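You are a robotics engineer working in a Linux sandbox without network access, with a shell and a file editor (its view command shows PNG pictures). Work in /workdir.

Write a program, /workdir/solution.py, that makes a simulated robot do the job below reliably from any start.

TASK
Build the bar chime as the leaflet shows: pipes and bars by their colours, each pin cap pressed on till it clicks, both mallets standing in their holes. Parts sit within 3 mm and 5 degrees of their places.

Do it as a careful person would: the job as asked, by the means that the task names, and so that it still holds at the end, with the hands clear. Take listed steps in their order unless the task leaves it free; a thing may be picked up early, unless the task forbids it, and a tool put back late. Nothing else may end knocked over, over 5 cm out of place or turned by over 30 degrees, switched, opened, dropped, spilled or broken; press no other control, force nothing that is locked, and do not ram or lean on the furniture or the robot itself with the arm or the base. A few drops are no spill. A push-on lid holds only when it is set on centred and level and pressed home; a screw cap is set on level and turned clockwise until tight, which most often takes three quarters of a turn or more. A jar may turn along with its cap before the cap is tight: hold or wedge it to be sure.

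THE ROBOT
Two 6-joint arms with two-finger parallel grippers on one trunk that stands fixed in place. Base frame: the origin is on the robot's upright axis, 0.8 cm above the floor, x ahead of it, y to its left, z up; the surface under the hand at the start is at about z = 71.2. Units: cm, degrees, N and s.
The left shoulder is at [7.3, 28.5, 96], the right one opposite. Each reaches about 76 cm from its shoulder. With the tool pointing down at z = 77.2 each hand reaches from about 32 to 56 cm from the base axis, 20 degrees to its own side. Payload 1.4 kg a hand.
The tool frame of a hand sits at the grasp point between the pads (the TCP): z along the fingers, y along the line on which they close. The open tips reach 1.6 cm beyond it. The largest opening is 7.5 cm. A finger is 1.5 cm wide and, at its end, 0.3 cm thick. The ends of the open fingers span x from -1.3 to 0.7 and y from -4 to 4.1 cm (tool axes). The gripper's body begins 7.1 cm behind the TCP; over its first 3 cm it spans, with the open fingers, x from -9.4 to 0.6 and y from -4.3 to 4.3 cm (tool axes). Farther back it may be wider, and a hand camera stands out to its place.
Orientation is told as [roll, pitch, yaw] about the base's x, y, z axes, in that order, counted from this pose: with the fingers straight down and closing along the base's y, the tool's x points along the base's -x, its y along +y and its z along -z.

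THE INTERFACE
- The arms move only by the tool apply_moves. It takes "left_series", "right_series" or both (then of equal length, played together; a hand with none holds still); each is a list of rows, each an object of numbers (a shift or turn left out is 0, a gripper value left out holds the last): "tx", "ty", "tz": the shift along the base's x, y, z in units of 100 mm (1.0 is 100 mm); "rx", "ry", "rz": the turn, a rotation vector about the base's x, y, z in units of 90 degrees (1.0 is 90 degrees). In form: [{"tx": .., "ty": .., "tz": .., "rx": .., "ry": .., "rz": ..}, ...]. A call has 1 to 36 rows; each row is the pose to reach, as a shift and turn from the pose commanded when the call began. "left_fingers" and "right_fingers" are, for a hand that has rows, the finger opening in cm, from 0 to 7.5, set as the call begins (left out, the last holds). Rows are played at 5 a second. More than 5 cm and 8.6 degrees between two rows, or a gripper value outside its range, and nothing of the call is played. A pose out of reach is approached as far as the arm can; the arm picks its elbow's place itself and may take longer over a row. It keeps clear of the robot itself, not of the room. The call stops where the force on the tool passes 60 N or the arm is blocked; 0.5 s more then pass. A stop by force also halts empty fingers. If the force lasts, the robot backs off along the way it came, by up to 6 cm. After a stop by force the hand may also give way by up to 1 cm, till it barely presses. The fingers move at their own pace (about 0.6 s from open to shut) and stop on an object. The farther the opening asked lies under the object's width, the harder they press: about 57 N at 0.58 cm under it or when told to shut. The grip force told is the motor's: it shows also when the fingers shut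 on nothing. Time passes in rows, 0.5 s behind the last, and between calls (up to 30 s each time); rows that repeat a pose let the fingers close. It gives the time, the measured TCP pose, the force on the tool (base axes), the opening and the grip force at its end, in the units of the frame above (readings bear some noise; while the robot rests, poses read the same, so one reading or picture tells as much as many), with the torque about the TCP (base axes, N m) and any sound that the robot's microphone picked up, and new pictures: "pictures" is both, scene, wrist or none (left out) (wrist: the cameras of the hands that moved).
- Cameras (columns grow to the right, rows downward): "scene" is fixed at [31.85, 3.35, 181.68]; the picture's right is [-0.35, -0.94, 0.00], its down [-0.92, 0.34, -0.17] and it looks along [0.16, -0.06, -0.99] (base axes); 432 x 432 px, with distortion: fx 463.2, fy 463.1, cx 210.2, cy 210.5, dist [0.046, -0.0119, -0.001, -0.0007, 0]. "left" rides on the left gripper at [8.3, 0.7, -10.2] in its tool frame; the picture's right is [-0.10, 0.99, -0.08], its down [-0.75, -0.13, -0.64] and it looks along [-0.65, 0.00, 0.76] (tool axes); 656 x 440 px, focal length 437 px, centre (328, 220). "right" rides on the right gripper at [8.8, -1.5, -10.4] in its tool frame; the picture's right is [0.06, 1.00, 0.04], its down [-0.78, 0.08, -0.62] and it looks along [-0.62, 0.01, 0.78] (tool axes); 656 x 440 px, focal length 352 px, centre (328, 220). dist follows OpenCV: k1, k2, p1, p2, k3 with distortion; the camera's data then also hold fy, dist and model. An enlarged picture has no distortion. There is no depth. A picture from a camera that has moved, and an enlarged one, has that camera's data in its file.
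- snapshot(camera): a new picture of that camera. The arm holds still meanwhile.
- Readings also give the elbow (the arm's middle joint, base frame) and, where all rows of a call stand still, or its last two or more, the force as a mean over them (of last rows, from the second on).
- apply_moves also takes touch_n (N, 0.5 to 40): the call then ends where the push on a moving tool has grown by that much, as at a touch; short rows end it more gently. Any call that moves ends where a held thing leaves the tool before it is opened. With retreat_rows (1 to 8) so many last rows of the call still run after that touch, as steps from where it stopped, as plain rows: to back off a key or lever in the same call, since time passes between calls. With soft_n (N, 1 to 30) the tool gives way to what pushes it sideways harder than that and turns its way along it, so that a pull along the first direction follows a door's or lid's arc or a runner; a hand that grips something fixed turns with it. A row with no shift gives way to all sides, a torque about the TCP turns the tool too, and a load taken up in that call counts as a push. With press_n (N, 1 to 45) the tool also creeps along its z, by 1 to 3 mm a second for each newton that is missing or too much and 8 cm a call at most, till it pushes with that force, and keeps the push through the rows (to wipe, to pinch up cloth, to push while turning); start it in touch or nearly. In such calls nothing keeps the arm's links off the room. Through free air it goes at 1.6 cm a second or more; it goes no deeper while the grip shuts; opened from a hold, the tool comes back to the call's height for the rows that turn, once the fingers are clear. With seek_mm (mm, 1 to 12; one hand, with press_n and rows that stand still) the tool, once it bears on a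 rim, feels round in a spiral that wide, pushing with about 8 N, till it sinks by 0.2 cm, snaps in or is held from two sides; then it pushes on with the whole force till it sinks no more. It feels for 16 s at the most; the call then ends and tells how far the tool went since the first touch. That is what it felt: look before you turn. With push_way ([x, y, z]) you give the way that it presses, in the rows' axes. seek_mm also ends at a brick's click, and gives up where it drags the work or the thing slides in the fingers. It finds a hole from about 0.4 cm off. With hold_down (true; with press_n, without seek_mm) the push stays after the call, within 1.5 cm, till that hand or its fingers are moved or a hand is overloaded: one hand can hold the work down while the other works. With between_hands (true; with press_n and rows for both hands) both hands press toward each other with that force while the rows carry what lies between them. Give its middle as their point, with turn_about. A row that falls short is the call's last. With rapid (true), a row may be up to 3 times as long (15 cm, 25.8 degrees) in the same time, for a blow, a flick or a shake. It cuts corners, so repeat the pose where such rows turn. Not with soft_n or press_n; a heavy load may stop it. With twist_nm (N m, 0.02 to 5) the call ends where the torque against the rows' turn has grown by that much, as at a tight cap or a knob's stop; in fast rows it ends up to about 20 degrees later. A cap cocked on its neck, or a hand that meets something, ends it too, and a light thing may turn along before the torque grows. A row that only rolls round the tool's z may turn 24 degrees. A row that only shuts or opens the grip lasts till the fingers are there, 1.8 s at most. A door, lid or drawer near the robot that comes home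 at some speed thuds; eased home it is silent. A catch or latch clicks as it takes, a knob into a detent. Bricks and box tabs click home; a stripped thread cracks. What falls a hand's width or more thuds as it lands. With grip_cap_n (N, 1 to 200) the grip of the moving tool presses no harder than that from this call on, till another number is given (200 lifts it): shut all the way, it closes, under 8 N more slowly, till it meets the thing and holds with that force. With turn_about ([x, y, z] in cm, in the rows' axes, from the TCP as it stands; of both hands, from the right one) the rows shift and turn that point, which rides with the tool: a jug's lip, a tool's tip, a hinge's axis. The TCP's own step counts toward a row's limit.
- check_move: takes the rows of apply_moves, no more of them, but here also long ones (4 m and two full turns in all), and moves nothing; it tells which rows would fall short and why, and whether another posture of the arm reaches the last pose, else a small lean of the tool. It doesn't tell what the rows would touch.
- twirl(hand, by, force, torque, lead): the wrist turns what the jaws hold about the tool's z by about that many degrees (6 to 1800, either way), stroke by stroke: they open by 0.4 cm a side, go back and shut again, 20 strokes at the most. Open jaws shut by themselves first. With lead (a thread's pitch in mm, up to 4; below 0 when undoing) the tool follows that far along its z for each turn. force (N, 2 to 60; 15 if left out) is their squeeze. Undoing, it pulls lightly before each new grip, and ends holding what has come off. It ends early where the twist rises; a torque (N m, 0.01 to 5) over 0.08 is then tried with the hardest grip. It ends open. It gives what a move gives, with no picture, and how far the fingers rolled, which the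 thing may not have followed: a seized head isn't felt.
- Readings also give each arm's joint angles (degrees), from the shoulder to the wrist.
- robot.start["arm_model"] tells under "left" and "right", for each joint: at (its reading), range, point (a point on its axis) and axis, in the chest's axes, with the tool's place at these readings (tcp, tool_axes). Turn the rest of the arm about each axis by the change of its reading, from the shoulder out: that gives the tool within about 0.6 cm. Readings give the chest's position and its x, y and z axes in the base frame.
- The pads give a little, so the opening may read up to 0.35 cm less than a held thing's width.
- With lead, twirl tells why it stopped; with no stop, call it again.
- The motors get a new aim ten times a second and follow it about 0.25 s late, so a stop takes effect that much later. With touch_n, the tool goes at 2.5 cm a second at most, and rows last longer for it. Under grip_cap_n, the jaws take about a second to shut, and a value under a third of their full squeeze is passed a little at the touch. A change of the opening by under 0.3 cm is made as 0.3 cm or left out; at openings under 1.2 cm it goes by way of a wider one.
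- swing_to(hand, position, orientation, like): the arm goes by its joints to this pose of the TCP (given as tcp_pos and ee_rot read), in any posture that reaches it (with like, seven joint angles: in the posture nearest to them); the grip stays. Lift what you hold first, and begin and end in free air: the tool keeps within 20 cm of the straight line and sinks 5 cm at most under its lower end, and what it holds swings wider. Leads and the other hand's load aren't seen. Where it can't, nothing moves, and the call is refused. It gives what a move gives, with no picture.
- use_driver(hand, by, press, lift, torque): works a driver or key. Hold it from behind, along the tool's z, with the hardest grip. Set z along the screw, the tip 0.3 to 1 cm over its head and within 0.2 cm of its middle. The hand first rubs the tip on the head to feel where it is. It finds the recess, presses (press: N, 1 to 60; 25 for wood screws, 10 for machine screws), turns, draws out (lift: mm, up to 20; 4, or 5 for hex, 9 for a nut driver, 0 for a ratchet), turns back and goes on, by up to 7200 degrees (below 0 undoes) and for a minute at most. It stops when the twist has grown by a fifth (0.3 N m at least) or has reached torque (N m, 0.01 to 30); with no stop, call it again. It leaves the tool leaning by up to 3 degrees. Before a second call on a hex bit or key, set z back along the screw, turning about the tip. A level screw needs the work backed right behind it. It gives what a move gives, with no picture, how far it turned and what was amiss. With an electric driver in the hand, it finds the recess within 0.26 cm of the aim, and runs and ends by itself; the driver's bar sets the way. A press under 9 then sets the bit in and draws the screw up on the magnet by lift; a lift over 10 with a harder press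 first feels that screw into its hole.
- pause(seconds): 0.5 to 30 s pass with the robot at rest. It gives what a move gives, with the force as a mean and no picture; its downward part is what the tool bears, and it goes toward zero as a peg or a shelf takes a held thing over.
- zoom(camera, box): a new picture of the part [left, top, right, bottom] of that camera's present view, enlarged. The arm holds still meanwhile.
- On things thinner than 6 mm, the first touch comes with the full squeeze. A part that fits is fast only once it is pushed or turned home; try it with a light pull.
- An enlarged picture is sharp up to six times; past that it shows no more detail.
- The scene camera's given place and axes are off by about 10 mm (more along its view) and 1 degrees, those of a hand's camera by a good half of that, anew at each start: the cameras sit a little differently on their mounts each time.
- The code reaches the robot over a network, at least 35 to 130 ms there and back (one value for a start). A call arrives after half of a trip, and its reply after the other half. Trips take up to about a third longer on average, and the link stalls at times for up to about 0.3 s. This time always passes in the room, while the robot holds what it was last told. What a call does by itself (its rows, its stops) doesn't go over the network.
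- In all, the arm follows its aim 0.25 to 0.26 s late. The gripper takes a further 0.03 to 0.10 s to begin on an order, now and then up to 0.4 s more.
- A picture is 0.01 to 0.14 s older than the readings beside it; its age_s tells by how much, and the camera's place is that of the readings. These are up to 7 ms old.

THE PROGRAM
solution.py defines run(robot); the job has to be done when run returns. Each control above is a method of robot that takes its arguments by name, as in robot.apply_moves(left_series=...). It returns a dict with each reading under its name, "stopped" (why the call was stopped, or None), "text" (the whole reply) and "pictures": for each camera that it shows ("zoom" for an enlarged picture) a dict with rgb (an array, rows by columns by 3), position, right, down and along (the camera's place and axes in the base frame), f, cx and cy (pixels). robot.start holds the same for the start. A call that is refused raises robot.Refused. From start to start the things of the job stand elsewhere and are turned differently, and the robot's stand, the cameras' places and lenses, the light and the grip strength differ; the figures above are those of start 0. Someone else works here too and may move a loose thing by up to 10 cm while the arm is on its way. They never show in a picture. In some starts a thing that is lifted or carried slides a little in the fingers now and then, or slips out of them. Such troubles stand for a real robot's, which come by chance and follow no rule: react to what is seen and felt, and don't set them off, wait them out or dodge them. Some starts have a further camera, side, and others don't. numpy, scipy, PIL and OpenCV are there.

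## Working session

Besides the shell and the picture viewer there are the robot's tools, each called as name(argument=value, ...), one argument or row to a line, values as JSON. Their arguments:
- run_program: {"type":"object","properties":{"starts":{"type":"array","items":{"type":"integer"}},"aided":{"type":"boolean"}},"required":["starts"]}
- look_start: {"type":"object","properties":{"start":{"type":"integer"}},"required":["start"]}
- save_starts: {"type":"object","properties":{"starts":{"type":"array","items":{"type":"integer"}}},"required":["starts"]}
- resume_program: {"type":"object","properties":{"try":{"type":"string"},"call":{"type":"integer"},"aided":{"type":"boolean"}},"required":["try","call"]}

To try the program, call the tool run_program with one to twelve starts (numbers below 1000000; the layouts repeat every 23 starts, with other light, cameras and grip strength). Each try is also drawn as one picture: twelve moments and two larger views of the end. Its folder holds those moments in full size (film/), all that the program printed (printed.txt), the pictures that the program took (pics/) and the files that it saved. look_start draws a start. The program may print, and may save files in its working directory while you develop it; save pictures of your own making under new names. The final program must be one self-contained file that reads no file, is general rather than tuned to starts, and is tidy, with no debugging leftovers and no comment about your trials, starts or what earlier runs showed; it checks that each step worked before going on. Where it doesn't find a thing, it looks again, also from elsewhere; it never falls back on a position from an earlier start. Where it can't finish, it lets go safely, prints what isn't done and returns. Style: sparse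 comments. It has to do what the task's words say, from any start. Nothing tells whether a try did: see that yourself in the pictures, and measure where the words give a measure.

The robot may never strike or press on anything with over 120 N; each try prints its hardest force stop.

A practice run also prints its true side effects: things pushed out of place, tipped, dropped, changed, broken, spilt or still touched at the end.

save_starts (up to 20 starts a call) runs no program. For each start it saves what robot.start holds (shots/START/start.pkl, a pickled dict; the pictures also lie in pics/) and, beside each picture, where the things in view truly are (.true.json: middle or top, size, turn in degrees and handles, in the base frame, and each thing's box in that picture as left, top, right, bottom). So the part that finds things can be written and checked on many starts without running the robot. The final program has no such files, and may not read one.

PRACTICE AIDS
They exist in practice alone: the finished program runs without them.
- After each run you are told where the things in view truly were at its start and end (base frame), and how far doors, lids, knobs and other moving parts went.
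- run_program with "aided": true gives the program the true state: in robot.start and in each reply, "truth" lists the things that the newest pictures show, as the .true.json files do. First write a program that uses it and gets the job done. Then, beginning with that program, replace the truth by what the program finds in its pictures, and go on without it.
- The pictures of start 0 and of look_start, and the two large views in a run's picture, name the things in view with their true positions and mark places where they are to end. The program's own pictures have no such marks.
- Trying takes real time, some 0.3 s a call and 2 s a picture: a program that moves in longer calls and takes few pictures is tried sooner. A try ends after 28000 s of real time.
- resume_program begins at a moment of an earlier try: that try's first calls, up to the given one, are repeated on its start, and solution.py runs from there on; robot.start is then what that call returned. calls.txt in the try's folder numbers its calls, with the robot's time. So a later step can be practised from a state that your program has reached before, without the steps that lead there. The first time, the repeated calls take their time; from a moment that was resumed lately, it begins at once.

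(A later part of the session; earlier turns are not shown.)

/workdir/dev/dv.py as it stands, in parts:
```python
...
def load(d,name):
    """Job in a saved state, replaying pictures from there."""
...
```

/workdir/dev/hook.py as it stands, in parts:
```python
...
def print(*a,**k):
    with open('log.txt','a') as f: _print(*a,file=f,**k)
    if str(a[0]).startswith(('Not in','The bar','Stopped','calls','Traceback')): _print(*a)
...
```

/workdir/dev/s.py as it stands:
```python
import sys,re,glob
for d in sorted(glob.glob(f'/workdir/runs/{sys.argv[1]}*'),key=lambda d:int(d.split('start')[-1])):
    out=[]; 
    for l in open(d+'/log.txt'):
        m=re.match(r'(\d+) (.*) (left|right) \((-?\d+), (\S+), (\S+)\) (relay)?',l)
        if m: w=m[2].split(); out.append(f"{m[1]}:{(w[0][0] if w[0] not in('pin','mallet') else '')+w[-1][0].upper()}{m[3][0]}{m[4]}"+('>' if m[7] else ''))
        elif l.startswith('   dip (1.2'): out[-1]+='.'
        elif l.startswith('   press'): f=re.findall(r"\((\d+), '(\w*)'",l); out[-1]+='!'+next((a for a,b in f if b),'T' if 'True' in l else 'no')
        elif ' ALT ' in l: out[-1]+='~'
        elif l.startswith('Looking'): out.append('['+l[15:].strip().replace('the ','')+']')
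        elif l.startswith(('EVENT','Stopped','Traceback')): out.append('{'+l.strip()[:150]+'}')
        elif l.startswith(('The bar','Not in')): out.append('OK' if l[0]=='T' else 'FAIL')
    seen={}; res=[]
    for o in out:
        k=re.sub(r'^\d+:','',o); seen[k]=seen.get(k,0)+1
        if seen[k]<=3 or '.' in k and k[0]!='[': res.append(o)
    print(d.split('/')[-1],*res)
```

run_program(
  starts=[94,95,96,97,98,99,102,103],
)

```text
start 94: the program ran to its end; ended at 1406 s after 732 calls; force stops 0; side effects: none; picture: runs/039_start94/film.png
truly, at the start (base frame, cm): red collared pipe middle [51.0, -33.5, 77.2], turned -75.0 degrees; red tone bar middle [48.3, 30.1, 74.9], turned -98.0 degrees; orange collared pipe middle [48.4, -17.2, 76.8], turned -75.0 degrees; orange tone bar middle [50.0, 41.0, 74.9], turned -98.0 degrees; yellow collared pipe middle [38.9, -30.7, 76.4], turned -25.0 degrees; yellow tone bar middle [47.5, 24.7, 74.9], turned -98.0 degrees; green collared pipe middle [42.7, -24.7, 76.0], turned -130.0 degrees; green tone bar middle [49.2, 35.5, 74.9], turned -98.0 degrees; blue collared pipe middle [43.3, -10.0, 75.7], turned -106.0 degrees; blue tone bar middle [43.2, 4.6, 74.9], turned 164.0 degrees; purple collared pipe middle [39.6, -19.8, 75.3], turned -47.0 degrees; purple tone bar middle [39.4, 8.0, 74.9], turned 169.0 degrees; chime mallet middle [53.3, -20.3, 82.1], turned -98.0 degrees; chime mallet middle [52.1, -28.7, 82.1], turned -98.0 degrees; pin cap middle [36.4, -5.6, 74.3], turned -174.0 degrees; pin cap middle [28.1, -11.0, 72.9], turned 131.0 degrees
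truly, at the end (base frame, cm): red collared pipe middle [59.1, 13.0, 78.9], turned 51.0 degrees; red tone bar middle [59.1, 13.0, 83.3], turned 82.0 degrees; orange collared pipe middle [58.6, 9.0, 79.3], turned -97.0 degrees; orange tone bar middle [58.5, 9.0, 83.3], turned -98.0 degrees; yellow collared pipe middle [58.1, 4.9, 79.7], turned 12.0 degrees; yellow tone bar middle [58.0, 5.1, 83.3], turned -98.0 degrees; green collared pipe middle [57.4, 0.9, 80.1], turned -91.0 degrees; green tone bar middle [57.3, 0.9, 83.3], turned -98.0 degrees; blue collared pipe middle [56.8, -3.1, 80.4], turned -82.0 degrees; blue tone bar middle [56.7, -3.1, 83.3], turned 82.0 degrees; purple collared pipe middle [56.2, -7.1, 80.8], turned -10.0 degrees; purple tone bar middle [56.1, -7.1, 83.3], turned 82.0 degrees; chime mallet middle [64.5, 15.6, 87.1], turned -52.0 degrees; chime mallet middle [60.5, -11.1, 87.1], turned -84.0 degrees; pin cap middle [54.0, 13.8, 84.4], turned -138.0 degrees; pin cap middle [53.7, 9.7, 84.4], turned 169.0 degrees
The bar chime is built.
calls 733 real 1531 cpu 134 MB 289

start 95: the program ran to its end; ended at 1229 s after 640 calls; force stops 0; side effects: none; picture: runs/039_start95/film.png
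truly, at the start (base frame, cm): red collared pipe middle [47.5, -22.8, 76.2], turned 5.0 degrees; red tone bar middle [40.6, 38.3, 73.9], turned -86.0 degrees; orange collared pipe middle [52.1, -18.2, 75.8], turned -79.0 degrees; orange tone bar middle [39.9, 49.2, 73.9], turned -86.0 degrees; yellow collared pipe middle [48.6, -5.8, 75.4], turned 173.0 degrees; yellow tone bar middle [40.9, 32.9, 73.9], turned -86.0 degrees; green collared pipe middle [43.5, -11.0, 74.9], turned 53.0 degrees; green tone bar middle [40.2, 43.7, 73.9], turned -86.0 degrees; blue collared pipe middle [43.3, -21.7, 74.7], turned -120.0 degrees; blue tone bar middle [35.0, 10.2, 73.7], turned -158.0 degrees; purple collared pipe middle [41.1, -6.5, 74.3], turned 119.0 degrees; purple tone bar middle [41.1, 15.4, 73.9], turned -158.0 degrees; chime mallet middle [55.9, -9.3, 81.0], turned -86.0 degrees; chime mallet middle [56.4, -17.4, 81.0], turned -86.0 degrees; pin cap middle [34.1, 2.6, 73.3], turned -18.0 degrees; pin cap middle [33.2, -9.5, 72.0], turned 139.0 degrees
truly, at the end (base frame, cm): red collared pipe middle [54.6, 24.1, 77.8], turned 39.0 degrees; red tone bar middle [54.6, 24.1, 82.1], turned -86.0 degrees; orange collared pipe middle [54.8, 20.2, 78.2], turned -92.0 degrees; orange tone bar middle [54.8, 20.1, 82.1], turned -87.0 degrees; yellow collared pipe middle [55.1, 16.1, 78.6], turned 176.0 degrees; yellow tone bar middle [55.1, 16.1, 82.1], turned -86.0 degrees; green collared pipe middle [55.4, 12.1, 79.1], turned 46.0 degrees; green tone bar middle [55.3, 12.1, 82.1], turned -86.0 degrees; blue collared pipe middle [55.7, 8.1, 79.3], turned -71.0 degrees; blue tone bar middle [55.6, 8.1, 82.1], turned -86.0 degrees; purple collared pipe middle [55.8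, 4.1, 79.7], turned 108.0 degrees; purple tone bar middle [56.0, 4.1, 82.1], turned -86.0 degrees; chime mallet middle [59.2, 27.6, 85.9], turned -40.0 degrees; chime mallet middle [60.9, 1.1, 85.9], turned -70.0 degrees; pin cap middle [49.5, 23.8, 83.2], turned -34.0 degrees; pin cap middle [50.0, 19.8, 83.2], turned 144.0 degrees
The bar chime is built.
calls 641 real 1488 cpu 111 MB 278

start 96: the program ran to its end; ended at 1379 s after 723 calls; force stops 1, the hardest at 60 N; side effects: none; picture: runs/039_start96/film.png
truly, at the start (base frame, cm): red collared pipe middle [45.9, -22.7, 76.5], turned 28.0 degrees; red tone bar middle [35.1, 30.1, 74.2], turned -75.0 degrees; orange collared pipe middle [45.3, -15.1, 76.1], turned -167.0 degrees; orange tone bar middle [32.3, 40.6, 74.2], turned -75.0 degrees; yellow collared pipe middle [54.0, -18.3, 75.7], turned 143.0 degrees; yellow tone bar middle [36.5, 24.8, 74.2], turned -75.0 degrees; green collared pipe middle [49.8, -15.8, 75.2], turned -9.0 degrees; green tone bar middle [33.7, 35.3, 74.2], turned -75.0 degrees; blue collared pipe middle [55.8, -29.8, 75.0], turned 51.0 degrees; blue tone bar middle [34.7, 4.7, 74.2], turned -159.0 degrees; purple collared pipe middle [50.2, -26.5, 74.6], turned 167.0 degrees; purple tone bar middle [41.3, 4.6, 74.2], turned 13.0 degrees; chime mallet middle [59.4, -13.8, 81.3], turned -75.0 degrees; chime mallet middle [61.6, -22.2, 81.4], turned -75.0 degrees; pin cap middle [29.8, -10.1, 72.2], turned 108.0 degrees; pin cap middle [36.1, -18.7, 72.2], turned -139.0 degrees
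truly, at the end (base frame, cm): red collared pipe middle [51.7, 18.8, 78.1], turned 57.0 degrees; red tone bar middle [51.7, 18.8, 82.5], turned -74.0 degrees; orange collared pipe middle [52.6, 14.9, 78.5], turned -168.0 degrees; orange tone bar middle [52.6, 15.0, 82.5], turned -75.0 degrees; yellow collared pipe middle [53.8, 11.0, 78.9], turned -173.0 degrees; yellow tone bar middle [53.7, 11.1, 82.5], turned -75.0 degrees; green collared pipe middle [54.7, 7.2, 79.4], turned -24.0 degrees; green tone bar middle [54.7, 7.2, 82.5], turned -76.0 degrees; blue collared pipe middle [55.8, 3.3, 79.6], turned 123.0 degrees; blue tone bar middle [55.7, 3.2, 82.5], turned -75.0 degrees; purple collared pipe middle [56.8, -0.7, 80.0], turned -134.0 degrees; purple tone bar middle [56.7, -0.7, 82.5], turned -75.0 degrees; chime mallet middle [55.5, 23.1, 86.2], turned -30.0 degrees; chime mallet middle [62.4, -2.6, 86.2], turned -59.0 degrees; pin cap middle [46.7, 17.5, 83.6], turned 123.0 degrees; pin cap middle [49.3, 9.9, 83.6], turned -109.0 degrees
The bar chime is built.
calls 724 real 1540 cpu 120 MB 278

start 97: the program ran to its end; ended at 1441 s after 741 calls; force stops 0; side effects: none; picture: runs/039_start97/film.png
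truly, at the start (base frame, cm): red collared pipe middle [54.6, -23.3, 77.5], turned 68.0 degrees; red tone bar middle [36.6, 30.2, 75.0], turned -78.0 degrees; orange collared pipe middle [61.6, -32.2, 77.0], turned -154.0 degrees; orange tone bar middle [34.2, 41.5, 75.0], turned -78.0 degrees; yellow collared pipe middle [52.5, -12.7, 76.6], turned -77.0 degrees; yellow tone bar middle [37.8, 24.5, 75.0], turned -78.0 degrees; green collared pipe middle [48.5, -24.4, 76.1], turned 9.0 degrees; green tone bar middle [35.4, 35.8, 75.0], turned -78.0 degrees; blue collared pipe middle [48.9, -16.4, 75.8], turned 96.0 degrees; blue tone bar middle [34.6, 0.5, 75.0], turned 19.0 degrees; purple collared pipe middle [50.1, -32.4, 75.4], turned -100.0 degrees; purple tone bar middle [39.3, 3.3, 75.0], turned -161.0 degrees; chime mallet middle [60.0, -17.9, 82.7], turned -78.0 degrees; chime mallet middle [61.9, -26.7, 82.7], turned -78.0 degrees; pin cap middle [36.3, -13.4, 74.3], turned 176.0 degrees; pin cap middle [40.7, -16.0, 74.3], turned 170.0 degrees
truly, at the end (base frame, cm): red collared pipe middle [53.5, 17.3, 79.2], turned 95.0 degrees; red tone bar middle [53.5, 17.3, 83.8], turned -78.0 degrees; orange collared pipe middle [54.4, 13.1, 79.6], turned -127.0 degrees; orange tone bar middle [54.3, 13.0, 83.8], turned -78.0 degrees; yellow collared pipe middle [55.3, 8.9, 80.0], turned -67.0 degrees; yellow tone bar middle [55.3, 8.9, 83.8], turned -78.0 degrees; green collared pipe middle [56.3, 4.6, 80.5], turned 47.0 degrees; green tone bar middle [56.2, 4.7, 83.8], turned -78.0 degrees; blue tone bar middle [57.0, 0.4, 83.8], turned 102.0 degrees; purple tone bar middle [57.9, -3.7, 83.8], turned 102.0 degrees; chime mallet middle [57.7, 21.8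, 87.9], turned -64.0 degrees; chime mallet middle [63.7, -6.1, 87.9], turned -63.0 degrees; pin cap middle [48.1, 16.1, 85.0], turned -136.0 degrees; pin cap middle [49.3, 12.0, 85.0], turned -163.0 degrees; pin cap middle [50.5, 7.8, 85.0], turned -121.0 degrees; pin cap middle [51.8, 3.7, 85.0], turned 177.0 degrees
The bar chime is built.
calls 742 real 1593 cpu 120 MB 280

start 98: the program ran to its end; ended at 1472 s after 781 calls; force stops 0; side effects: none; picture: runs/039_start98/film.png
truly, at the start (base frame, cm): red collared pipe middle [44.2, 4.8, 78.1], turned 146.0 degrees; red tone bar middle [22.4, 42.9, 75.7], turned -57.0 degrees; orange collared pipe middle [54.5, -10.2, 77.7], turned -59.0 degrees; orange tone bar middle [16.2, 52.4, 75.7], turned -57.0 degrees; yellow collared pipe middle [51.3, 8.8, 77.3], turned -8.0 degrees; yellow tone bar middle [25.5, 38.2, 75.7], turned -57.0 degrees; green collared pipe middle [57.6, -2.8, 76.8], turned 152.0 degrees; green tone bar middle [19.3, 47.7, 75.7], turned -57.0 degrees; blue collared pipe middle [63.2, -7.6, 76.5], turned -30.0 degrees; blue tone bar middle [36.3, 19.2, 75.7], turned -140.0 degrees; purple collared pipe middle [49.2, -2.2, 76.1], turned 115.0 degrees; purple tone bar middle [29.5, 19.3, 75.7], turned -152.0 degrees; chime mallet middle [60.7, 7.6, 83.1], turned -57.0 degrees; chime mallet middle [65.5, 0.3, 83.1], turned -57.0 degrees; pin cap middle [33.6, 1.4, 73.7], turned 154.0 degrees; pin cap middle [37.2, -1.5, 73.7], turned -53.0 degrees
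truly, at the end (base frame, cm): red collared pipe middle [42.3, 37.3, 79.8], turned -166.0 degrees; red tone bar middle [42.4, 37.3, 84.3], turned -57.0 degrees; orange collared pipe middle [44.6, 33.7, 80.2], turned -38.0 degrees; orange tone bar middle [44.6, 33.7, 84.3], turned -57.0 degrees; yellow collared pipe middle [46.8, 30.3, 80.6], turned 42.0 degrees; yellow tone bar middle [46.9, 30.3, 84.3], turned -57.0 degrees; green collared pipe middle [49.1, 26.7, 81.1], turned 155.0 degrees; green tone bar middle [49.3, 26.8, 84.3], turned -57.0 degrees; blue tone bar middle [51.4, 23.2, 84.3], turned -57.0 degrees; purple tone bar middle [53.7, 19.7, 84.3], turned -57.0 degrees; chime mallet middle [44.7, 42.7, 88.2], turned -14.0 degrees; chime mallet middle [60.0, 19.9, 88.2], turned -46.0 degrees; pin cap middle [37.8, 34.3, 85.4], turned -156.0 degrees; pin cap middle [40.4, 30.9, 85.4], turned 74.0 degrees; pin cap middle [42.9, 27.6, 85.4], turned 45.0 degrees; pin cap middle [45.5, 24.3, 85.4], turned 133.0 degrees
The bar chime is built.
calls 782 real 1715 cpu 121 MB 277

start 99: the program ran to its end; ended at 1447 s after 800 calls; force stops 0; side effects: none; picture: runs/039_start99/film.png
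truly, at the start (base frame, cm): red collared pipe middle [52.8, -11.0, 77.0], turned -163.0 degrees; red tone bar middle [33.6, 51.4, 74.5], turned -79.0 degrees; orange collared pipe middle [50.5, -2.4, 76.5], turned -158.0 degrees; orange tone bar middle [31.3, 62.7, 74.5], turned -79.0 degrees; yellow collared pipe middle [52.0, 8.9, 76.1], turned 103.0 degrees; yellow tone bar middle [34.7, 45.8, 74.5], turned -79.0 degrees; green collared pipe middle [44.8, -11.5, 75.6], turned -165.0 degrees; green tone bar middle [32.4, 57.1, 74.5], turned -79.0 degrees; blue collared pipe middle [44.0, -4.8, 75.3], turned 59.0 degrees; blue tone bar middle [38.3, 25.1, 74.5], turned -169.0 degrees; purple collared pipe middle [43.4, 6.9, 74.9], turned 74.0 degrees; purple tone bar middle [33.1, 25.1, 74.5], turned -175.0 degrees; chime mallet middle [56.3, 3.3, 82.1], turned -79.0 degrees; chime mallet middle [58.0, -5.4, 82.1], turned -79.0 degrees; pin cap middle [33.8, 6.1, 73.8], turned 16.0 degrees; pin cap middle [30.1, 4.2, 72.4], turned -51.0 degrees
truly, at the end (base frame, cm): red collared pipe middle [50.3, 38.3, 78.7], turned -109.0 degrees; red tone bar middle [50.5, 38.3, 83.3], turned -79.0 degrees; orange collared pipe middle [51.1, 34.2, 79.1], turned -163.0 degrees; orange tone bar middle [51.0, 34.2, 83.3], turned -78.0 degrees; yellow collared pipe middle [52.0, 30.0, 79.5], turned -37.0 degrees; yellow tone bar middle [52.0, 30.0, 83.3], turned -79.0 degrees; green collared pipe middle [52.8, 25.8, 80.0], turned -155.0 degrees; green tone bar middle [52.8, 25.7, 83.3], turned -79.0 degrees; blue tone bar middle [53.6, 21.7, 83.3], turned -79.0 degrees; purple tone bar middle [54.6, 17.4, 83.3], turned -79.0 degrees; chime mallet middle [54.7, 42.7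, 87.3], turned -33.0 degrees; chime mallet middle [60.2, 14.9, 87.3], turned -64.0 degrees; pin cap middle [45.0, 37.3, 84.5], turned 71.0 degrees; pin cap middle [46.1, 33.2, 84.5], turned 17.0 degrees; pin cap middle [47.2, 29.0, 84.5], turned -34.0 degrees; pin cap middle [48.4, 24.9, 84.5], turned 108.0 degrees
The bar chime is built.
calls 801 real 1598 cpu 124 MB 342

start 102: the program ran to its end; ended at 1187 s after 612 calls; force stops 0; side effects: none; picture: runs/039_start102/film.png
truly, at the start (base frame, cm): red collared pipe middle [48.6, -7.2, 77.0], turned 79.0 degrees; red tone bar middle [36.5, 38.7, 74.6], turned -85.0 degrees; orange collared pipe middle [45.4, -19.2, 76.5], turned 68.0 degrees; orange tone bar middle [35.5, 50.0, 74.6], turned -85.0 degrees; yellow collared pipe middle [39.2, -20.7, 76.1], turned -27.0 degrees; yellow tone bar middle [37.0, 33.1, 74.6], turned -85.0 degrees; green collared pipe middle [51.0, -22.9, 75.6], turned 102.0 degrees; green tone bar middle [36.0, 44.4, 74.6], turned -85.0 degrees; blue collared pipe middle [39.9, -15.3, 75.3], turned -92.0 degrees; blue tone bar middle [32.1, 9.1, 74.6], turned 13.0 degrees; purple collared pipe middle [37.0, -12.5, 75.0], turned 48.0 degrees; purple tone bar middle [38.3, 12.5, 74.6], turned 5.0 degrees; chime mallet middle [53.7, -10.6, 82.0], turned -85.0 degrees; chime mallet middle [54.5, -19.4, 82.0], turned -85.0 degrees; pin cap middle [27.5, 0.8, 72.5], turned 72.0 degrees; pin cap middle [29.0, -6.1, 72.5], turned 164.0 degrees
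truly, at the end (base frame, cm): red collared pipe middle [51.4, 24.3, 78.6], turned 113.0 degrees; red tone bar middle [51.3, 24.3, 83.2], turned -85.0 degrees; orange collared pipe middle [51.7, 20.1, 79.1], turned 73.0 degrees; orange tone bar middle [51.7, 20.0, 83.2], turned -85.0 degrees; yellow collared pipe middle [52.1, 16.0, 79.4], turned -19.0 degrees; yellow tone bar middle [52.1, 15.8, 83.2], turned -85.0 degrees; green tone bar middle [52.5, 11.7, 83.2], turned -85.0 degrees; blue tone bar middle [52.9, 7.6, 83.2], turned 95.0 degrees; purple tone bar middle [53.2, 3.3, 83.2], turned -85.0 degrees; chime mallet middle [56.1, 28.1, 87.1], turned -56.0 degrees; chime mallet middle [58.7, 0.5, 87.1], turned -56.0 degrees; pin cap middle [46.0, 23.8, 84.3], turned 152.0 degrees; pin cap middle [46.7, 19.6, 84.3], turned -24.0 degrees; pin cap middle [47.4, 15.5, 84.3], turned 73.0 degrees; pin cap middle [48.1, 11.3, 84.3], turned 109.0 degrees; pin cap middle [48.8, 7.2, 84.3], turned 131.0 degrees
The bar chime is built.
calls 613 real 1250 cpu 116 MB 333

start 103: the program ran to its end; ended at 1377 s after 716 calls; force stops 0; side effects: none; picture: runs/039_start103/film.png
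truly, at the start (base frame, cm): red collared pipe middle [54.8, -7.4, 76.1], turned -67.0 degrees; red tone bar middle [27.4, 32.6, 73.8], turned -59.0 degrees; orange collared pipe middle [61.0, -12.4, 75.7], turned -17.0 degrees; orange tone bar middle [21.9, 41.9, 73.8], turned -59.0 degrees; yellow collared pipe middle [58.6, -18.5, 75.3], turned -115.0 degrees; yellow tone bar middle [30.2, 28.0, 73.8], turned -59.0 degrees; green collared pipe middle [47.7, -8.1, 74.9], turned 60.0 degrees; green tone bar middle [24.7, 37.3, 73.8], turned -59.0 degrees; blue collared pipe middle [54.3, -14.2, 74.6], turned 122.0 degrees; blue tone bar middle [38.3, 10.9, 73.8], turned -158.0 degrees; purple collared pipe middle [63.5, -15.7, 74.2], turned -102.0 degrees; purple tone bar middle [35.5, 5.6, 73.8], turned -158.0 degrees; chime mallet middle [62.6, -2.8, 80.9], turned -59.0 degrees; chime mallet middle [66.9, -10.0, 80.9], turned -59.0 degrees; pin cap middle [37.5, -10.4, 71.9], turned -145.0 degrees; pin cap middle [43.7, -11.4, 73.2], turned -177.0 degrees
truly, at the end (base frame, cm): red collared pipe middle [46.3, 26.3, 77.7], turned -22.0 degrees; red tone bar middle [46.4, 26.4, 82.0], turned -59.0 degrees; orange collared pipe middle [48.4, 22.9, 78.1], turned -14.0 degrees; orange tone bar middle [48.4, 23.0, 82.0], turned -59.0 degrees; yellow collared pipe middle [50.4, 19.4, 78.5], turned -85.0 degrees; yellow tone bar middle [50.5, 19.5, 82.0], turned -59.0 degrees; green collared pipe middle [52.5, 16.0, 79.0], turned 71.0 degrees; green tone bar middle [52.5, 16.0, 82.0], turned 121.0 degrees; blue collared pipe middle [54.5, 12.6, 79.2], turned 122.0 degrees; blue tone bar middle [54.5, 12.7, 82.0], turned -59.0 degrees; purple collared pipe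 middle [56.6, 9.1, 79.6], turned -85.0 degrees; purple tone bar middle [56.5, 9.1, 82.0], turned -60.0 degrees; chime mallet middle [48.8, 31.6, 85.8], turned -27.0 degrees; chime mallet middle [62.5, 8.8, 85.8], turned -29.0 degrees; pin cap middle [41.9, 23.7, 83.1], turned -120.0 degrees; pin cap middle [44.2, 20.4, 83.1], turned -146.0 degrees
The bar chime is built.
calls 717 real 1613 cpu 121 MB 281
```

```bash
cd /workdir; cat dev/w9.py; python dev/s.py 039 | cut -c1-420; grep -n "EVENT\|press" runs/039_start96/log.txt | cut -c1-250
```

```text
"""stdin lines: tag  bar xy x6  mallet xy x2"""
import sys,numpy as np
np.set_printoptions(precision=2,suppress=True,linewidth=190)
for l in sys.stdin:
    t,*v=l.split(); c=np.array(v,float).reshape(-1,2)@[1,1j]; b,m=c[:6],c[6:]
    y=1j*(2.5-np.arange(6))*4.1; a,o=np.polyfit(y,b,1); H=o+a*np.array([4.935+13.535j,4.935-13.535j])
    print(t,'s',round(abs(a),3),'row',np.abs(b-o-a*y),'mallets',np.abs(m[:,None]-H).min(1))
039_start94 57:rPr0> 69:rPl32. 92:oPl45. 114:yPr45. 137:gPr39. 159:bPr32. 181:pPr32. 213:rBl25 {EVENT 221 ['stopped in row 6 (left hand): the held thing left the tool; the commanded pose is now the measured one']} [left arm: stopped in row 6 (left hand): held thing left tool; commanded pose is now measured one.] 232:rBl32 [red bar is not where it was.] 244:rBl18 {EVENT 252 ['stopped in row 5 (left hand): the held thi
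039_start95 57:rPl52. 79:oPl52. 101:yPl25. 123:gPl25. 146:bPr52. 169:pPl32. 203:rBl10. 225:oBl18. 247:yBl18. 269:gBl18. 291:bBl25. 313:pBl32. 347:Cl0.!24 371:Cl18.!24 393:Cl10.!24 415:Cl18.!24 440:Cl39.!24 461:Cr32.!24 494:Ml50... 553:Mr60.~~ OK
039_start96 57:rPl52. 79:oPl32. 102:yPr45. 125:gPl39. 148:bPr45. 171:pPr32. 204:rBl10. 226:oBl18 {EVENT 234 ['stopped in row 5 (left hand): the held thing left the tool; the commanded pose is now the measured one']} [left arm: stopped in row 5 (left hand): held thing left tool; commanded pose is now measured one.] 247:oBl18. 269:yBl18. 302:gBl32. 324:bBl32. 346:pBr32. 380:Cl0.!no.!38 411:Cl32.!no.!38 443:Cr32.!no.!38
039_start97 57:rPr52. 79:oPr52. 101:yPr45. 123:gPr39. 145:bPr39. 167:pPr32. 199:rBl10. 221:oBl25. 243:yBl25. 265:gBl39. 287:bBl39. 310:pBr32. 343:Cl18.!no.!50 375:Cl25 [pin cap is not in fingers.] 392:Cr39.!no.!38 424:Cr32.!no.!38 460:Cr32.!no.!38 493:Cr25.!no.!38 525:Cr25.!no.!38 566:Ml70. 605:Mr50. [a mallet doesn't stand upright.] 694:Mr50. OK
039_start98 58:rPl0. 80:oPl39. 102:yPl10. 124:gPl32. 146:bPl45~. 168:pPl18. 202:rBl-12. 226:oBl0. 250:yBl0. 274:gBl0. 298:bBl10. 321:pBl18. 354:Cl0.!no.!50 386:Cl0.!no.!38 417:Cl10.!no.!38 448:Cl18.!no.!50 481:Cl32.!no.!38 513:Cr45.!no.!38 560:Ml40.~~~~~~~~ 719:Ml50.. OK
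039_start99 65:rPl39. 88:oPl25. 111:yPl-12. 134:gPl25. 157:bPl18. 180:pPl18. 219:rBl10. 241:oBl10. 263:yBl10. 285:gBl10. 307:bBl10. 329:pBl10. 369:Cl0.!no.!38 400:Cl0.!no.!38 432:Cl0 [pin cap is not in fingers.] 456:Cl10.!no.!38 487:Cl10.!24 509:Cl18.!no.!38 541:Cr45.!no.!38 595:Ml40..... 688:Ml50.~ OK
039_start102 61:rPl32. 83:oPl45. 105:yPl39~. 128:gPr45. 151:bPl25. 174:pPl25. 210:rBl10. 232:oBl10. 254:yBl10. 276:gBl18. 298:bBl18. 321:pBr32. 358:Cl0.!24 379:Cl10 383:Cl70~.!24 404:Cl0.!24 426:Cl18.!24 448:Cl0~.!24 470:Cr25.!24 506:Ml50. 565:Mr50. OK
039_start103 58:rPl39. 80:oPl60. 105:yPr52. 128:gPl25. 151:bPl45. 173:pPr45. 207:rBl-12. 229:oBl-12. 253:yBl10. 275:gBl-25. 301:bBl25. 324:pBl32. 358:Cl10.!24 379:Cl25.!24 400:Cr39.!24 422:Cr39.!24 446:Cr39.!24 470:Cr39.!24 502:Ml50. 591:Mr60. [right arm: held back.] {EVENT 622 ['stopped in row 24 (right hand): the held thing left the tool; the commanded pose is now the measured one']} [right arm: stopped in row 24 (
64:EVENT 234 ['stopped in row 5 (left hand): the held thing left the tool; the commanded pose is now the measured one']
119:   press l 0 [(24, '', '')] False
123:   press l 10 [(38, 'snap', '')] True
131:   press l 33 [(24, '', '')] False
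135:   press l 10 [(38, 'snap', '')] True
143:   press r 33 [(24, '', '')] False
147:   press l 10 [(38, 'snap', '')] True
156:   press r 34 [(24, '', '')] False
160:   press l 17 [(38, 'snap', '')] True
168:   press r 26 [(24, '', '')] False
172:EVENT 544 ['heard: snap', 'stops so far: 1, the hardest at 60 N', 'stopped in row 17 (left hand): the force on the tool passed its limit at 60 N (the readings are from after the stop); the commanded pose is now the measured one']
173:   press l 24 [(38, 'snap', 'stopped in row 17 (left hand): the force on the tool passed its limit at 60 N (the readings are from after the stop); the commanded pose is now the measured one'), (50, '', '')] True
181:   press r 26 [(24, '', '')] False
185:   press r 24 [(38, 'snap', '')] True
```

```bash
cd /workdir/dev && python w9.py <<'E'
94 59.1 13.0 58.6 9.0 58.05 5.0 57.4 0.9 56.8 -3.1 56.2 -7.1 64.5 15.6 60.5 -11.1
95 54.6 24.1 54.8 20.15 55.1 16.1 55.4 12.1 55.7 8.1 55.9 4.1 59.2 27.6 60.9 1.1
96 51.7 18.8 52.6 14.95 53.75 11.05 54.7 7.2 55.75 3.25 56.75 -0.7 55.5 23.1 62.4 -2.6
97 53.5 17.3 54.4 13.1 55.3 8.9 56.25 4.65 57.05 0.4 57.95 -3.7 57.7 21.8 63.7 -6.1
98 42.3 37.3 44.6 33.7 46.8 30.3 49.2 26.75 51.4 23.2 53.7 19.7 44.7 42.7 60.0 19.9
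99 50.4 38.3 51.1 34.2 52.0 30.0 52.8 25.8 53.6 21.7 54.6 17.4 54.7 42.7 60.2 14.9
102 51.4 24.3 51.7 20.1 52.1 15.9 52.5 11.7 52.9 7.6 53.2 3.3 56.1 28.1 58.7 0.5
103 46.3 26.3 48.4 22.9 50.4 19.4 52.5 16.0 54.5 12.6 56.6 9.1 48.8 31.6 62.5 8.8
E
```

```text
94 s 0.992 row [0.06 0.03 0.07 0.04 0.02 0.03] mallets [0.07 0.11]
95 s 0.979 row [0.03 0.06 0.02 0.02 0.04 0.03] mallets [0.06 0.13]
96 s 0.983 row [0.05 0.08 0.05 0.06 0.02 0.05] mallets [0.1  0.14]
97 s 1.05 row [0.02 0.01 0.02 0.07 0.07 0.05] mallets [0.18 0.07]
98 s 1.022 row [0.02 0.07 0.08 0.06 0.03 0.  ] mallets [0.14 0.36]
99 s 1.039 row [0.09 0.07 0.01 0.04 0.1  0.11] mallets [0.02 0.22]
102 s 1.026 row [0.03 0.04 0.02 0.03 0.08 0.05] mallets [0.02 0.15]
103 s 0.977 row [0.02 0.04 0.04 0.02 0.05 0.03] mallets [0.06 0.14]
```

```bash
cd /workdir && awk '/^560 mallet/{f=1} f' runs/039_start98/log.txt | grep -v "dip" | cut -c1-200; python - <<'E'
import pickle; S=pickle.load(open('/workdir/runs/039_start98/st_560.pkl','rb')); print(S['s'],S['F'].round(3))
E
echo; awk '/^591 mallet/{f=1} f' runs/039_start103/log.txt | grep -v "dip" | cut -c1-200 | head -30
```

```text
560 mallet left (40, 0, 0.5)  1097.5
   moved [ 0.09 -0.24 -0.22] width -0.17 hold [ 0.1   0.    0.05  0.    0.34 -0.  ]
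   sight 574  [0.94, 0.93, 0.74, 0.0, 0.79, 0.87] foot [-0.4   0.27  1.42] lean [ 0.3 -1.3] dhold [ 0.  -0.  -0.  -0.9 -0.3  0.8] lag [-0.18 -0.04 -0.11]
   sight 579  [0.97, 0.97, 0.44, 0.0, 0.8, 0.86] foot [-0.03  0.01 -0.67] lean [0.1 0. ] dhold [-0.  -0.  -0.   0.1  0.3  0.1] lag [-0.07 -0.01  0.13]
   sight 583  [0.97, 0.99, 0.09, 0.7, 0.82, 0.87] foot [-0.01  0.02 -2.75] lean [0.2 0.1] dhold [-0.   0.   0.  -0.1  0.2  0.1] lag [-0.09 -0.12  0.03]
   sight 592 ALT [0.98, 1.0, 0.0, 0.74, 0.85, 0.87] foot [ 0.07  0.06 -2.89] lean [ 3.8 -0.3] dhold  lag [0.24 0.11 0.09]
   sight 602 ALT [0.97, 0.99, 0.14, 0.65, 0.84, 0.85] foot [-0.28 -0.15 -2.91] lean [ 2.6 -1.6] dhold  lag [ 0.01 -0.06 -0.02]
   sight 612 ALT [0.2, 0.99, 0.0, 0.73, 0.83, 0.87] foot [ 0.51  0.6  -3.22] lean [ 1.7 -1. ] dhold  lag [ 0.09 -0.2   0.  ]
   sight 622  [0.95, 0.96, 0.67, 0.82, 0.83, 0.86] foot [ 0.1  -0.03 -2.91] lean [-3.8  0.4] dhold  lag [0.71 0.32 0.34]
   sight 632 ALT [0.95, 0.99, 0.38, 0.69, 0.81, 0.86] foot [ 0.12  0.11 -2.91] lean [ 0.6 -2.6] dhold  lag [0.18 0.04 0.08]
   sight 642  [0.96, 0.97, 0.0, 0.67, 0.81, 0.86] foot [-0.06  0.06 -2.92] lean [ 0.6 -1.4] dhold  lag [ 0.2  -0.18  0.01]
   sight 652 ALT [0.93, 1.0, 0.0, 0.7, 0.84, 0.86] foot [ 0.06  0.11 -2.9 ] lean [ 3.7 -1.6] dhold  lag [ 0.13 -0.12  0.04]
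   sight 662 ALT [0.34, 0.99, 0.25, 0.63, 0.84, 0.85] foot [ 0.37  0.46 -2.95] lean [ 0.4 -3.6] dhold  lag [ 0.15 -0.16  0.09]
   sight 672  [0.98, 0.99, 0.0, 0.66, 0.83, 0.86] foot [-0.    0.08 -2.91] lean [-1.1 -1.7] dhold  lag [ 0.04 -0.12 -0.05]
   sight 682 ALT [0.95, 0.98, 0.38, 0.69, 0.81, 0.86] foot [ 0.12  0.13 -2.91] lean [ 0.5 -2.8] dhold  lag [-0.01 -0.13  0.01]
   sight 692  [0.14, 1.0, 0.0, 0.75, 0.83, 0.85] foot [-0.14 -0.03 -3.09] lean [5.5 1.7] dhold  lag [ 0.44 -0.2   0.17]
   sight 702 ALT [0.92, 1.0, 0.67, 0.73, 0.84, 0.87] foot [ 0.04 -0.02 -2.89] lean [-4.1  0.7] dhold  lag [1.6  0.39 0.71]
   sight 712  [0.99, 0.94, 0.0, 0.63, 0.84, 0.85] foot [ 0.01 -0.06 -2.92] lean [0.5 0.1] dhold  lag [0.25 0.05 0.11]
   sight 719  [1.0, 0.97, 0.76, 0.73, 0.79, 0.83] foot [ 0.01 -0.07 -2.93] lean [-0.  -0.1] dhold  lag [-0.12  0.22  0.33]
719 mallet left (50, 0, 0.5)  1367.6
   moved [ 0.72 -0.37  0.01] width -0.13 hold [-0.1   0.   -0.02  0.   -0.16  0.  ]
   sight 734  [1.0, 0.88, 1.0, 0.0, 0.81, 0.89] foot [ 0.1  -1.03  1.63] lean [-0.6  4.1] dhold [-0.2  0.  -0.1  3.  -1.5 -3.5] lag [-0.1   0.07  0.15]
   sight 739  [1.0, 0.94, 0.0, 0.0, 0.8, 0.9] foot [-0.33 -0.79 -0.14] lean [1.3 2.1] dhold [ 0.   0.  -0.   1.4  1.9 -1.3] lag [ 0.41 -0.07  0.51]
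   sight 744  [1.0, 0.9, 1.0, 0.0, 0.82, 0.89] foot [-1.01 -1.24  1.77] lean [2.6 3.7] dhold [-0.  -0.  -0.   1.1  0.  -1.2] lag [-0.22 -0.07 -0.23]
   sight 749  [1.0, 0.94, 0.0, 0.0, 0.81, 0.92] foot [ 0.02 -0.25 -0.33] lean [0.6 0.4] dhold [-0.   0.   0.   0.2  1.6  0.1] lag [ 0.52 -0.27  0.76]
   sight 753  [1.0, 0.86, 0.0, 0.0, 0.82, 0.9] foot [-0.03 -0.08 -0.78] lean [-0.9  0.4] dhold [ 0.  -0.  -0.  -0.  -0.7 -0.1] lag [ 1.13 -0.21  0.76]
   sight 757  [1.0, 0.85, 0.0, 0.0, 0.81, 0.86] foot [-0.17 -0.09 -2.92] lean [-0.2  0.2] dhold [ 0.   0.  -0.  -0.2 -1.3 -0.1] lag [-0.28  0.04 -0.11]
   sight 766  [1.0, 0.85, 0.0, 0.0, 0.83, 0.85] foot [-0.04 -0.   -3.  ] lean [0.7 0.8] dhold  lag [ 0.26 -0.04  0.32]
   sight 773  [0.89, 0.99, 0.87, 0.85, 0.81, 0.77] foot [-0.01  0.01 -2.87] lean [0.7 0.8] dhold  lag [-0.25  0.02  0.27]
   sight 779  [1.0, 0.98, 0.76, 0.77, 0.78, 0.84] foot [ 0.02 -0.07 -2.92] lean [ 0.3 -0. ] dhold  lag [-0.17 -0.07 -0.11]
The bar chime is built.
calls 782 real 1715 cpu 121 MB 277
1.0212737195734396 [[ 0.813 -0.582  0.    45.942]
 [ 0.582  0.813  0.    29.983]
 [ 0.     0.     1.    82.221]
 [ 0.     0.     0.     1.   ]]

591 mallet right (60, 0, 0.5)  1155.4
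   moved [ 0.01 -0.43 -0.47] width -0.18 hold [ 0.22  0.   -0.    0.    0.66  0.  ]
   sight 605  [0.99, 1.0, 0.0, 0.0, 0.85, 0.92] foot [0.04 0.41 1.28] lean [-0.4 -1.9] dhold [-0.1  0.   0.  -0.7 -1.8  1.2] lag [-0.19 -0.16 -0.51]
   sight 610  [0.95, 0.95, 0.0, 0.0, 0.8, 0.84] foot [ 0.13  0.17 -0.44] lean [-0.3 -0. ] dhold [ 0.  -0.   0.   0.   0.5 -0.1] lag [0.24 0.32 0.46]
   sight 614  [0.99, 0.95, 0.0, 0.0, 0.79, 0.84] foot [ 0.35  0.27 -0.53] lean [0.5 0.4] dhold [ 0.   0.  -0.   0.   3.3 -0.2] lag [1.2  0.9  2.21]
Looking again: right arm: held back.
EVENT 622 ['stopped in row 24 (right hand): the held thing left the tool; the commanded pose is now the measured one']
Looking again: right arm: stopped in row 24 (right hand): the held thing left the tool; the commanded pose is now the measured one.
SURVEY 635 malm -11,-7,-6.6^87
kept 635 call 635
635 mallet right (90, 0, 0.85)  1226.3
   moved [-0.05  0.05 -0.26] width -0.21 hold [0.05 0.   0.3  0.   0.08 0.  ]
   sight 649  [0.36, 0.97, 0.54, 0.0, 0.76, 0.89] foot [0.56 0.82 1.81] lean [-2.1 -2.5] dhold [-0.   0.1  0.1  0.1 -2.9  0.6] lag [ 0.02 -0.06  0.24]
   sight 654  [0.35, 0.95, 0.62, 0.0, 0.73, 0.78] foot [-0.15  0.84  1.79] lean [ 1.3 -2.1] dhold [-0.  -0.   0.  -0.1  3.5  2.5] lag [1.   0.8  2.52]
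   sight 659  [0.35, 0.9, 0.65, 0.0, 0.75, 0.81] foot [-1.17  0.76  1.98] lean [ 3.7 -2.7] dhold [ 0.   0.  -0.   0.2 -1.4  1.9] lag [-0.06  0.12  0.28]
   sight 664  [0.61, 0.93, 0.7, 0.0, 0.79, 0.92] foot [-2.66  1.63  2.15] lean [ 9.1 -3.1] dhold [-0.1  0.   0.1 -0.8 10.4  6.9] lag [0.86 1.27 2.76]
   sight 669  [1.0, 0.94, 1.0, 0.0, 0.84, 0.82] foot [-3.58  0.83  2.31] lean [12.6 -2.4] dhold [ 0.  -0.  -0.1  0.5 -0.2  1.9] lag [0.03 0.15 0.47]
   sight 674  [1.0, 0.94, 1.0, 0.0, 0.81, 0.63] foot [ 0.18 -0.15  0.04] lean [ 0.3 -0.3] dhold [-0.  -0.   0.  -0.3  1.3  0.1] lag [0.32 0.21 1.09]
   sight 678  [1.0, 0.96, 1.0, 0.0, 0.78, 0.66] foot [ 0.11 -0.19  0.03] lean [-0.5 -0.9] dhold [ 0.   0.  -0.   0.1  0.   0. ] lag [0.74 0.44 1.54]
   sight 683  [1.0, 0.98, 1.0, 0.0, 0.84, 0.65] foot [-0.12 -0.31  1.59] lean [1.1 0.4] dhold [ 0.  -0.  -0.   0.1 -0.1 -0.1] lag [0.04 0.02 0.19]
   sight 688  [1.0, 0.97, 0.93, 0.0, 0.75, 0.65] foot [-0.05 -0.02 -0.81] lean [-0.  -0.1] dhold [ 0.   0.  -0.   0.2 -0.2 -0.1] lag [ 0.02 -0.05  0.27]
   sight 692  [1.0, 0.9, 0.88, 0.0, 0.79, 0.57] foot [ 0.02  0.01 -2.74] lean [-0.1 -0.2] dhold [-0.   0.   0.   0.2 -0.4 -0.1] lag [-0.05 -0.09  0.11]
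   sight 701  [1.0, 0.89, 0.84, 0.33, 0.8, 0.67] foot [ 0.03 -0.02 -2.76] lean [0.4 0.2] dhold  lag [0.37 0.31 0.94]
   sight 708  [0.96, 1.0, 0.79, 0.81, 0.85, 0.77] foot [ 0.09 -0.04 -2.78] lean [0.2 0.3] dhold  lag [0.24 0.27 0.38]
   sight 714  [1.0, 0.89, 0.95, 0.7, 0.84, 0.85] foot [-0.06  0.06 -2.72] lean [-0.2 -0.3] dhold  lag [ 0.12 -0.18 -0.49]
The bar chime is built.
calls 717 real 1613 cpu 121 MB 281
```

```bash
cd /workdir && ls runs/039_start98 | grep -v "^o[0-9]\|^s[it]_\|^lo_"; ls runs/039_start98/film; ls runs/039_start98/pics | tail -4; python -c "
from PIL import Image; im=Image.open('runs/039_start98/film.png'); print(im.size)"
```

```text
calls.txt
film
film.png
log.txt
pics
printed.txt
rec.pkl
solution.py
start.pkl
00_0s.png
01_43s.png
02_77s.png
03_149s.png
04_246s.png
05_369s.png
06_508s.png
07_686s.png
08_851s.png
09_1049s.png
10_1223s.png
11_1472s.png
837_zoom.json
837_zoom.png
838_zoom.json
838_zoom.png
(1280, 1000)
```

View /workdir/runs/039_start98/film.png

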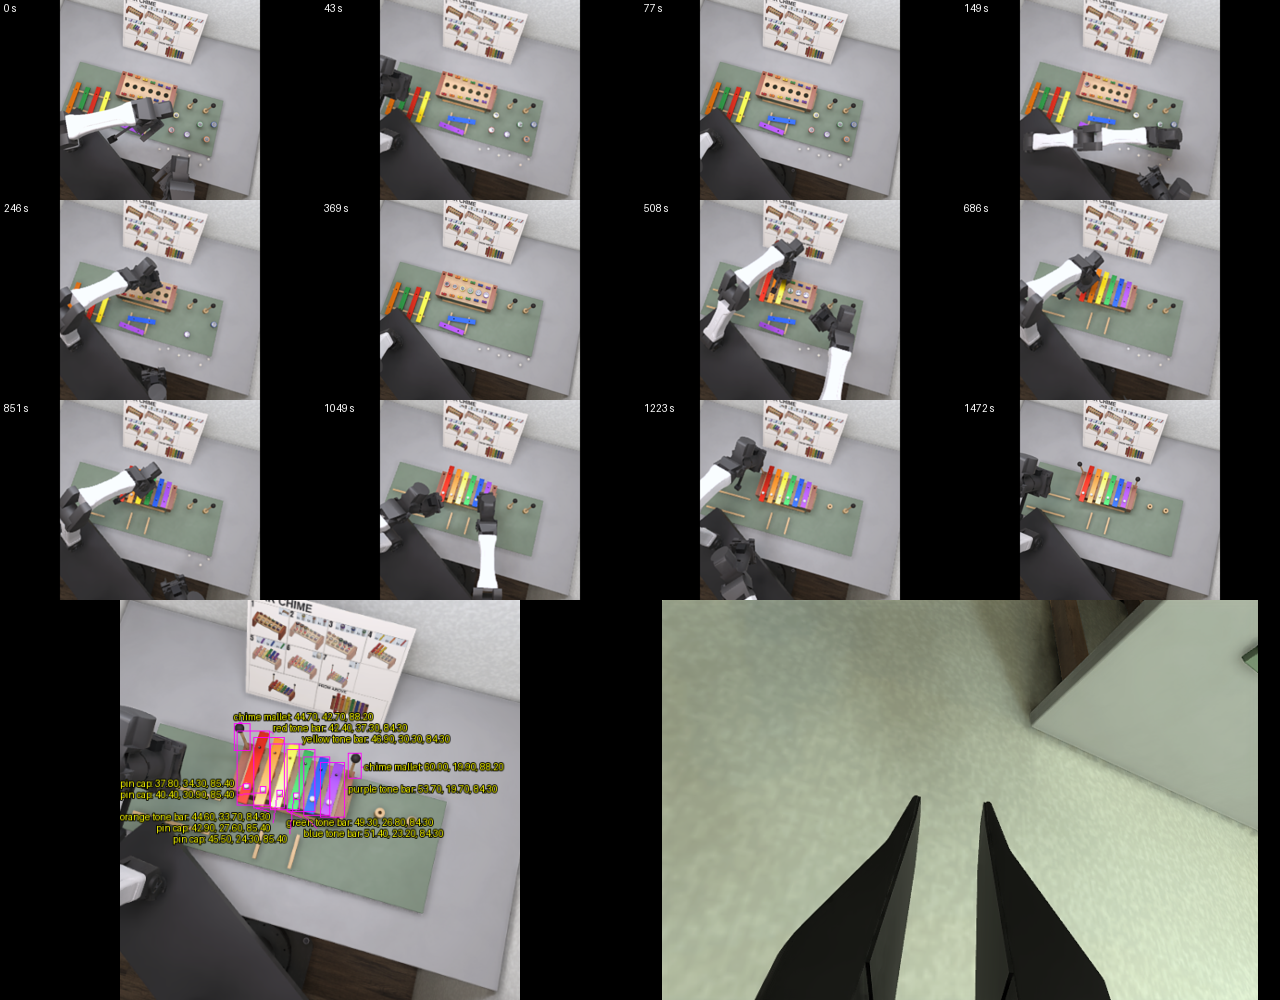

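```bash
cd /workdir/dev && cat > w10.py <<'E'
"""stdin lines: tag  row xy x6  mallet xy x2  cap xy ...; argv1 = run (optional, to compare with the program's own measure)"""
import sys,re,pickle,glob,numpy as np
np.set_printoptions(precision=2,suppress=True,linewidth=190)
PX=np.array((5.259,4.968,4.680,4.316,4.054,3.736)); arr=lambda s:np.array([float(x) for x in s.split()])
for l in sys.stdin:
    t,*v=l.split(); c=np.array(v,float).reshape(-1,2)@[1,1j]; b,m,k=c[:6],c[6:8],c[8:]
    y=1j*(2.5-np.arange(6))*4.1; a,o=np.polyfit(y,b,1); P=y-PX; idx=np.abs(k[:,None]-(o+a*P)).argmin(1)
    a,o=np.polyfit(np.r_[y,P[idx]],np.r_[b,k],1,w=np.r_[[1]*6,[1.5]*len(k)]); H=np.array([4.935+13.535j,4.935-13.535j])
    off=(m-o-a*H)/(a/abs(a)); own=''
    if len(sys.argv)>1:
        d=f'/workdir/runs/{sys.argv[1]}_start{t}'; S=pickle.load(open(sorted(glob.glob(d+'/si_*.pkl'))[-1],'rb')); R=S['F'][:2,:2]
        M=re.findall(r'foot \[(.*?)\] lean \[(.*?)\]',open(d+'/log.txt').read())[-2:][::-1]
        own=np.array([((arr(f)[:2]+8.6*S['s']*np.radians(arr(n)))@R)@[1,1j] for f,n in M]); own=f"own {own} s {S['s']:.3f}"
    print(t,'s',round(abs(a),3),'row',np.abs(b-o-a*y).max().round(2),'mallets',np.abs(off),off,own)
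E
cat > t039.txt <<'E'
94 59.1 13.0 58.6 9.0 58.05 5.0 57.4 0.9 56.8 -3.1 56.2 -7.1 64.5 15.6 60.5 -11.1 54.0 13.8 53.7 9.7
95 54.6 24.1 54.8 20.15 55.1 16.1 55.4 12.1 55.7 8.1 55.9 4.1 59.2 27.6 60.9 1.1 49.5 23.8 50.0 19.8
96 51.7 18.8 52.6 14.95 53.75 11.05 54.7 7.2 55.75 3.25 56.75 -0.7 55.5 23.1 62.4 -2.6 46.7 17.5 49.3 9.9
97 53.5 17.3 54.4 13.1 55.3 8.9 56.25 4.65 57.05 0.4 57.95 -3.7 57.7 21.8 63.7 -6.1 48.1 16.1 49.3 12.0 50.5 7.8 51.8 3.7
98 42.3 37.3 44.6 33.7 46.8 30.3 49.2 26.75 51.4 23.2 53.7 19.7 44.7 42.7 60.0 19.9 37.8 34.3 40.4 30.9 42.9 27.6 45.5 24.3
99 50.4 38.3 51.1 34.2 52.0 30.0 52.8 25.8 53.6 21.7 54.6 17.4 54.7 42.7 60.2 14.9 45.0 37.3 46.1 33.2 47.2 29.0 48.4 24.9
102 51.4 24.3 51.7 20.1 52.1 15.9 52.5 11.7 52.9 7.6 53.2 3.3 56.1 28.1 58.7 0.5 46.0 23.8 46.7 19.6 47.4 15.5 48.1 11.3 48.8 7.2
103 46.3 26.3 48.4 22.9 50.4 19.4 52.5 16.0 54.5 12.6 56.6 9.1 48.8 31.6 62.5 8.8 41.9 23.7 44.2 20.4
E
python w10.py 039 < t039.txt
```

```text
94 s 0.993 row 0.07 mallets [0.06 0.11] [ 0.  +0.06j -0.09-0.06j] own [-0.03+0.06j -0.02-0.06j] s 0.993
95 s 0.979 row 0.07 mallets [0.05 0.12] [-0.02-0.05j -0.05-0.1j ] own [-0.05-0.03j -0.04-0.06j] s 0.982
96 s 0.98 row 0.1 mallets [0.08 0.16] [-0.07-0.04j  0.12-0.11j] own [-0.04-0.08j  0.05-0.17j] s 0.986
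97 s 1.049 row 0.07 mallets [0.16 0.1 ] [-0.12+0.1j  -0.09-0.04j] own [-0.08+0.05j -0.03-0.06j] s 1.046
98 s 1.02 row 0.11 mallets [0.08 0.32] [-0.03-0.07j  0.31+0.08j] own [0.01-0.1j  0.16+0.05j] s 1.021
99 s 1.041 row 0.12 mallets [0.02 0.17] [-0.01-0.01j -0.02-0.17j] own [-0.03-0.07j -0.05-0.12j] s 1.043
102 s 1.024 row 0.1 mallets [0.03 0.1 ] [-0. +0.03j  0.1+0.02j] own [-0.03+0.06j  0.06+0.01j] s 1.028
103 s 0.977 row 0.05 mallets [0.05 0.14] [0.01+0.05j 0.1 -0.1j ] own [-0.07+0.06j  0.11-0.06j] s 0.977
```

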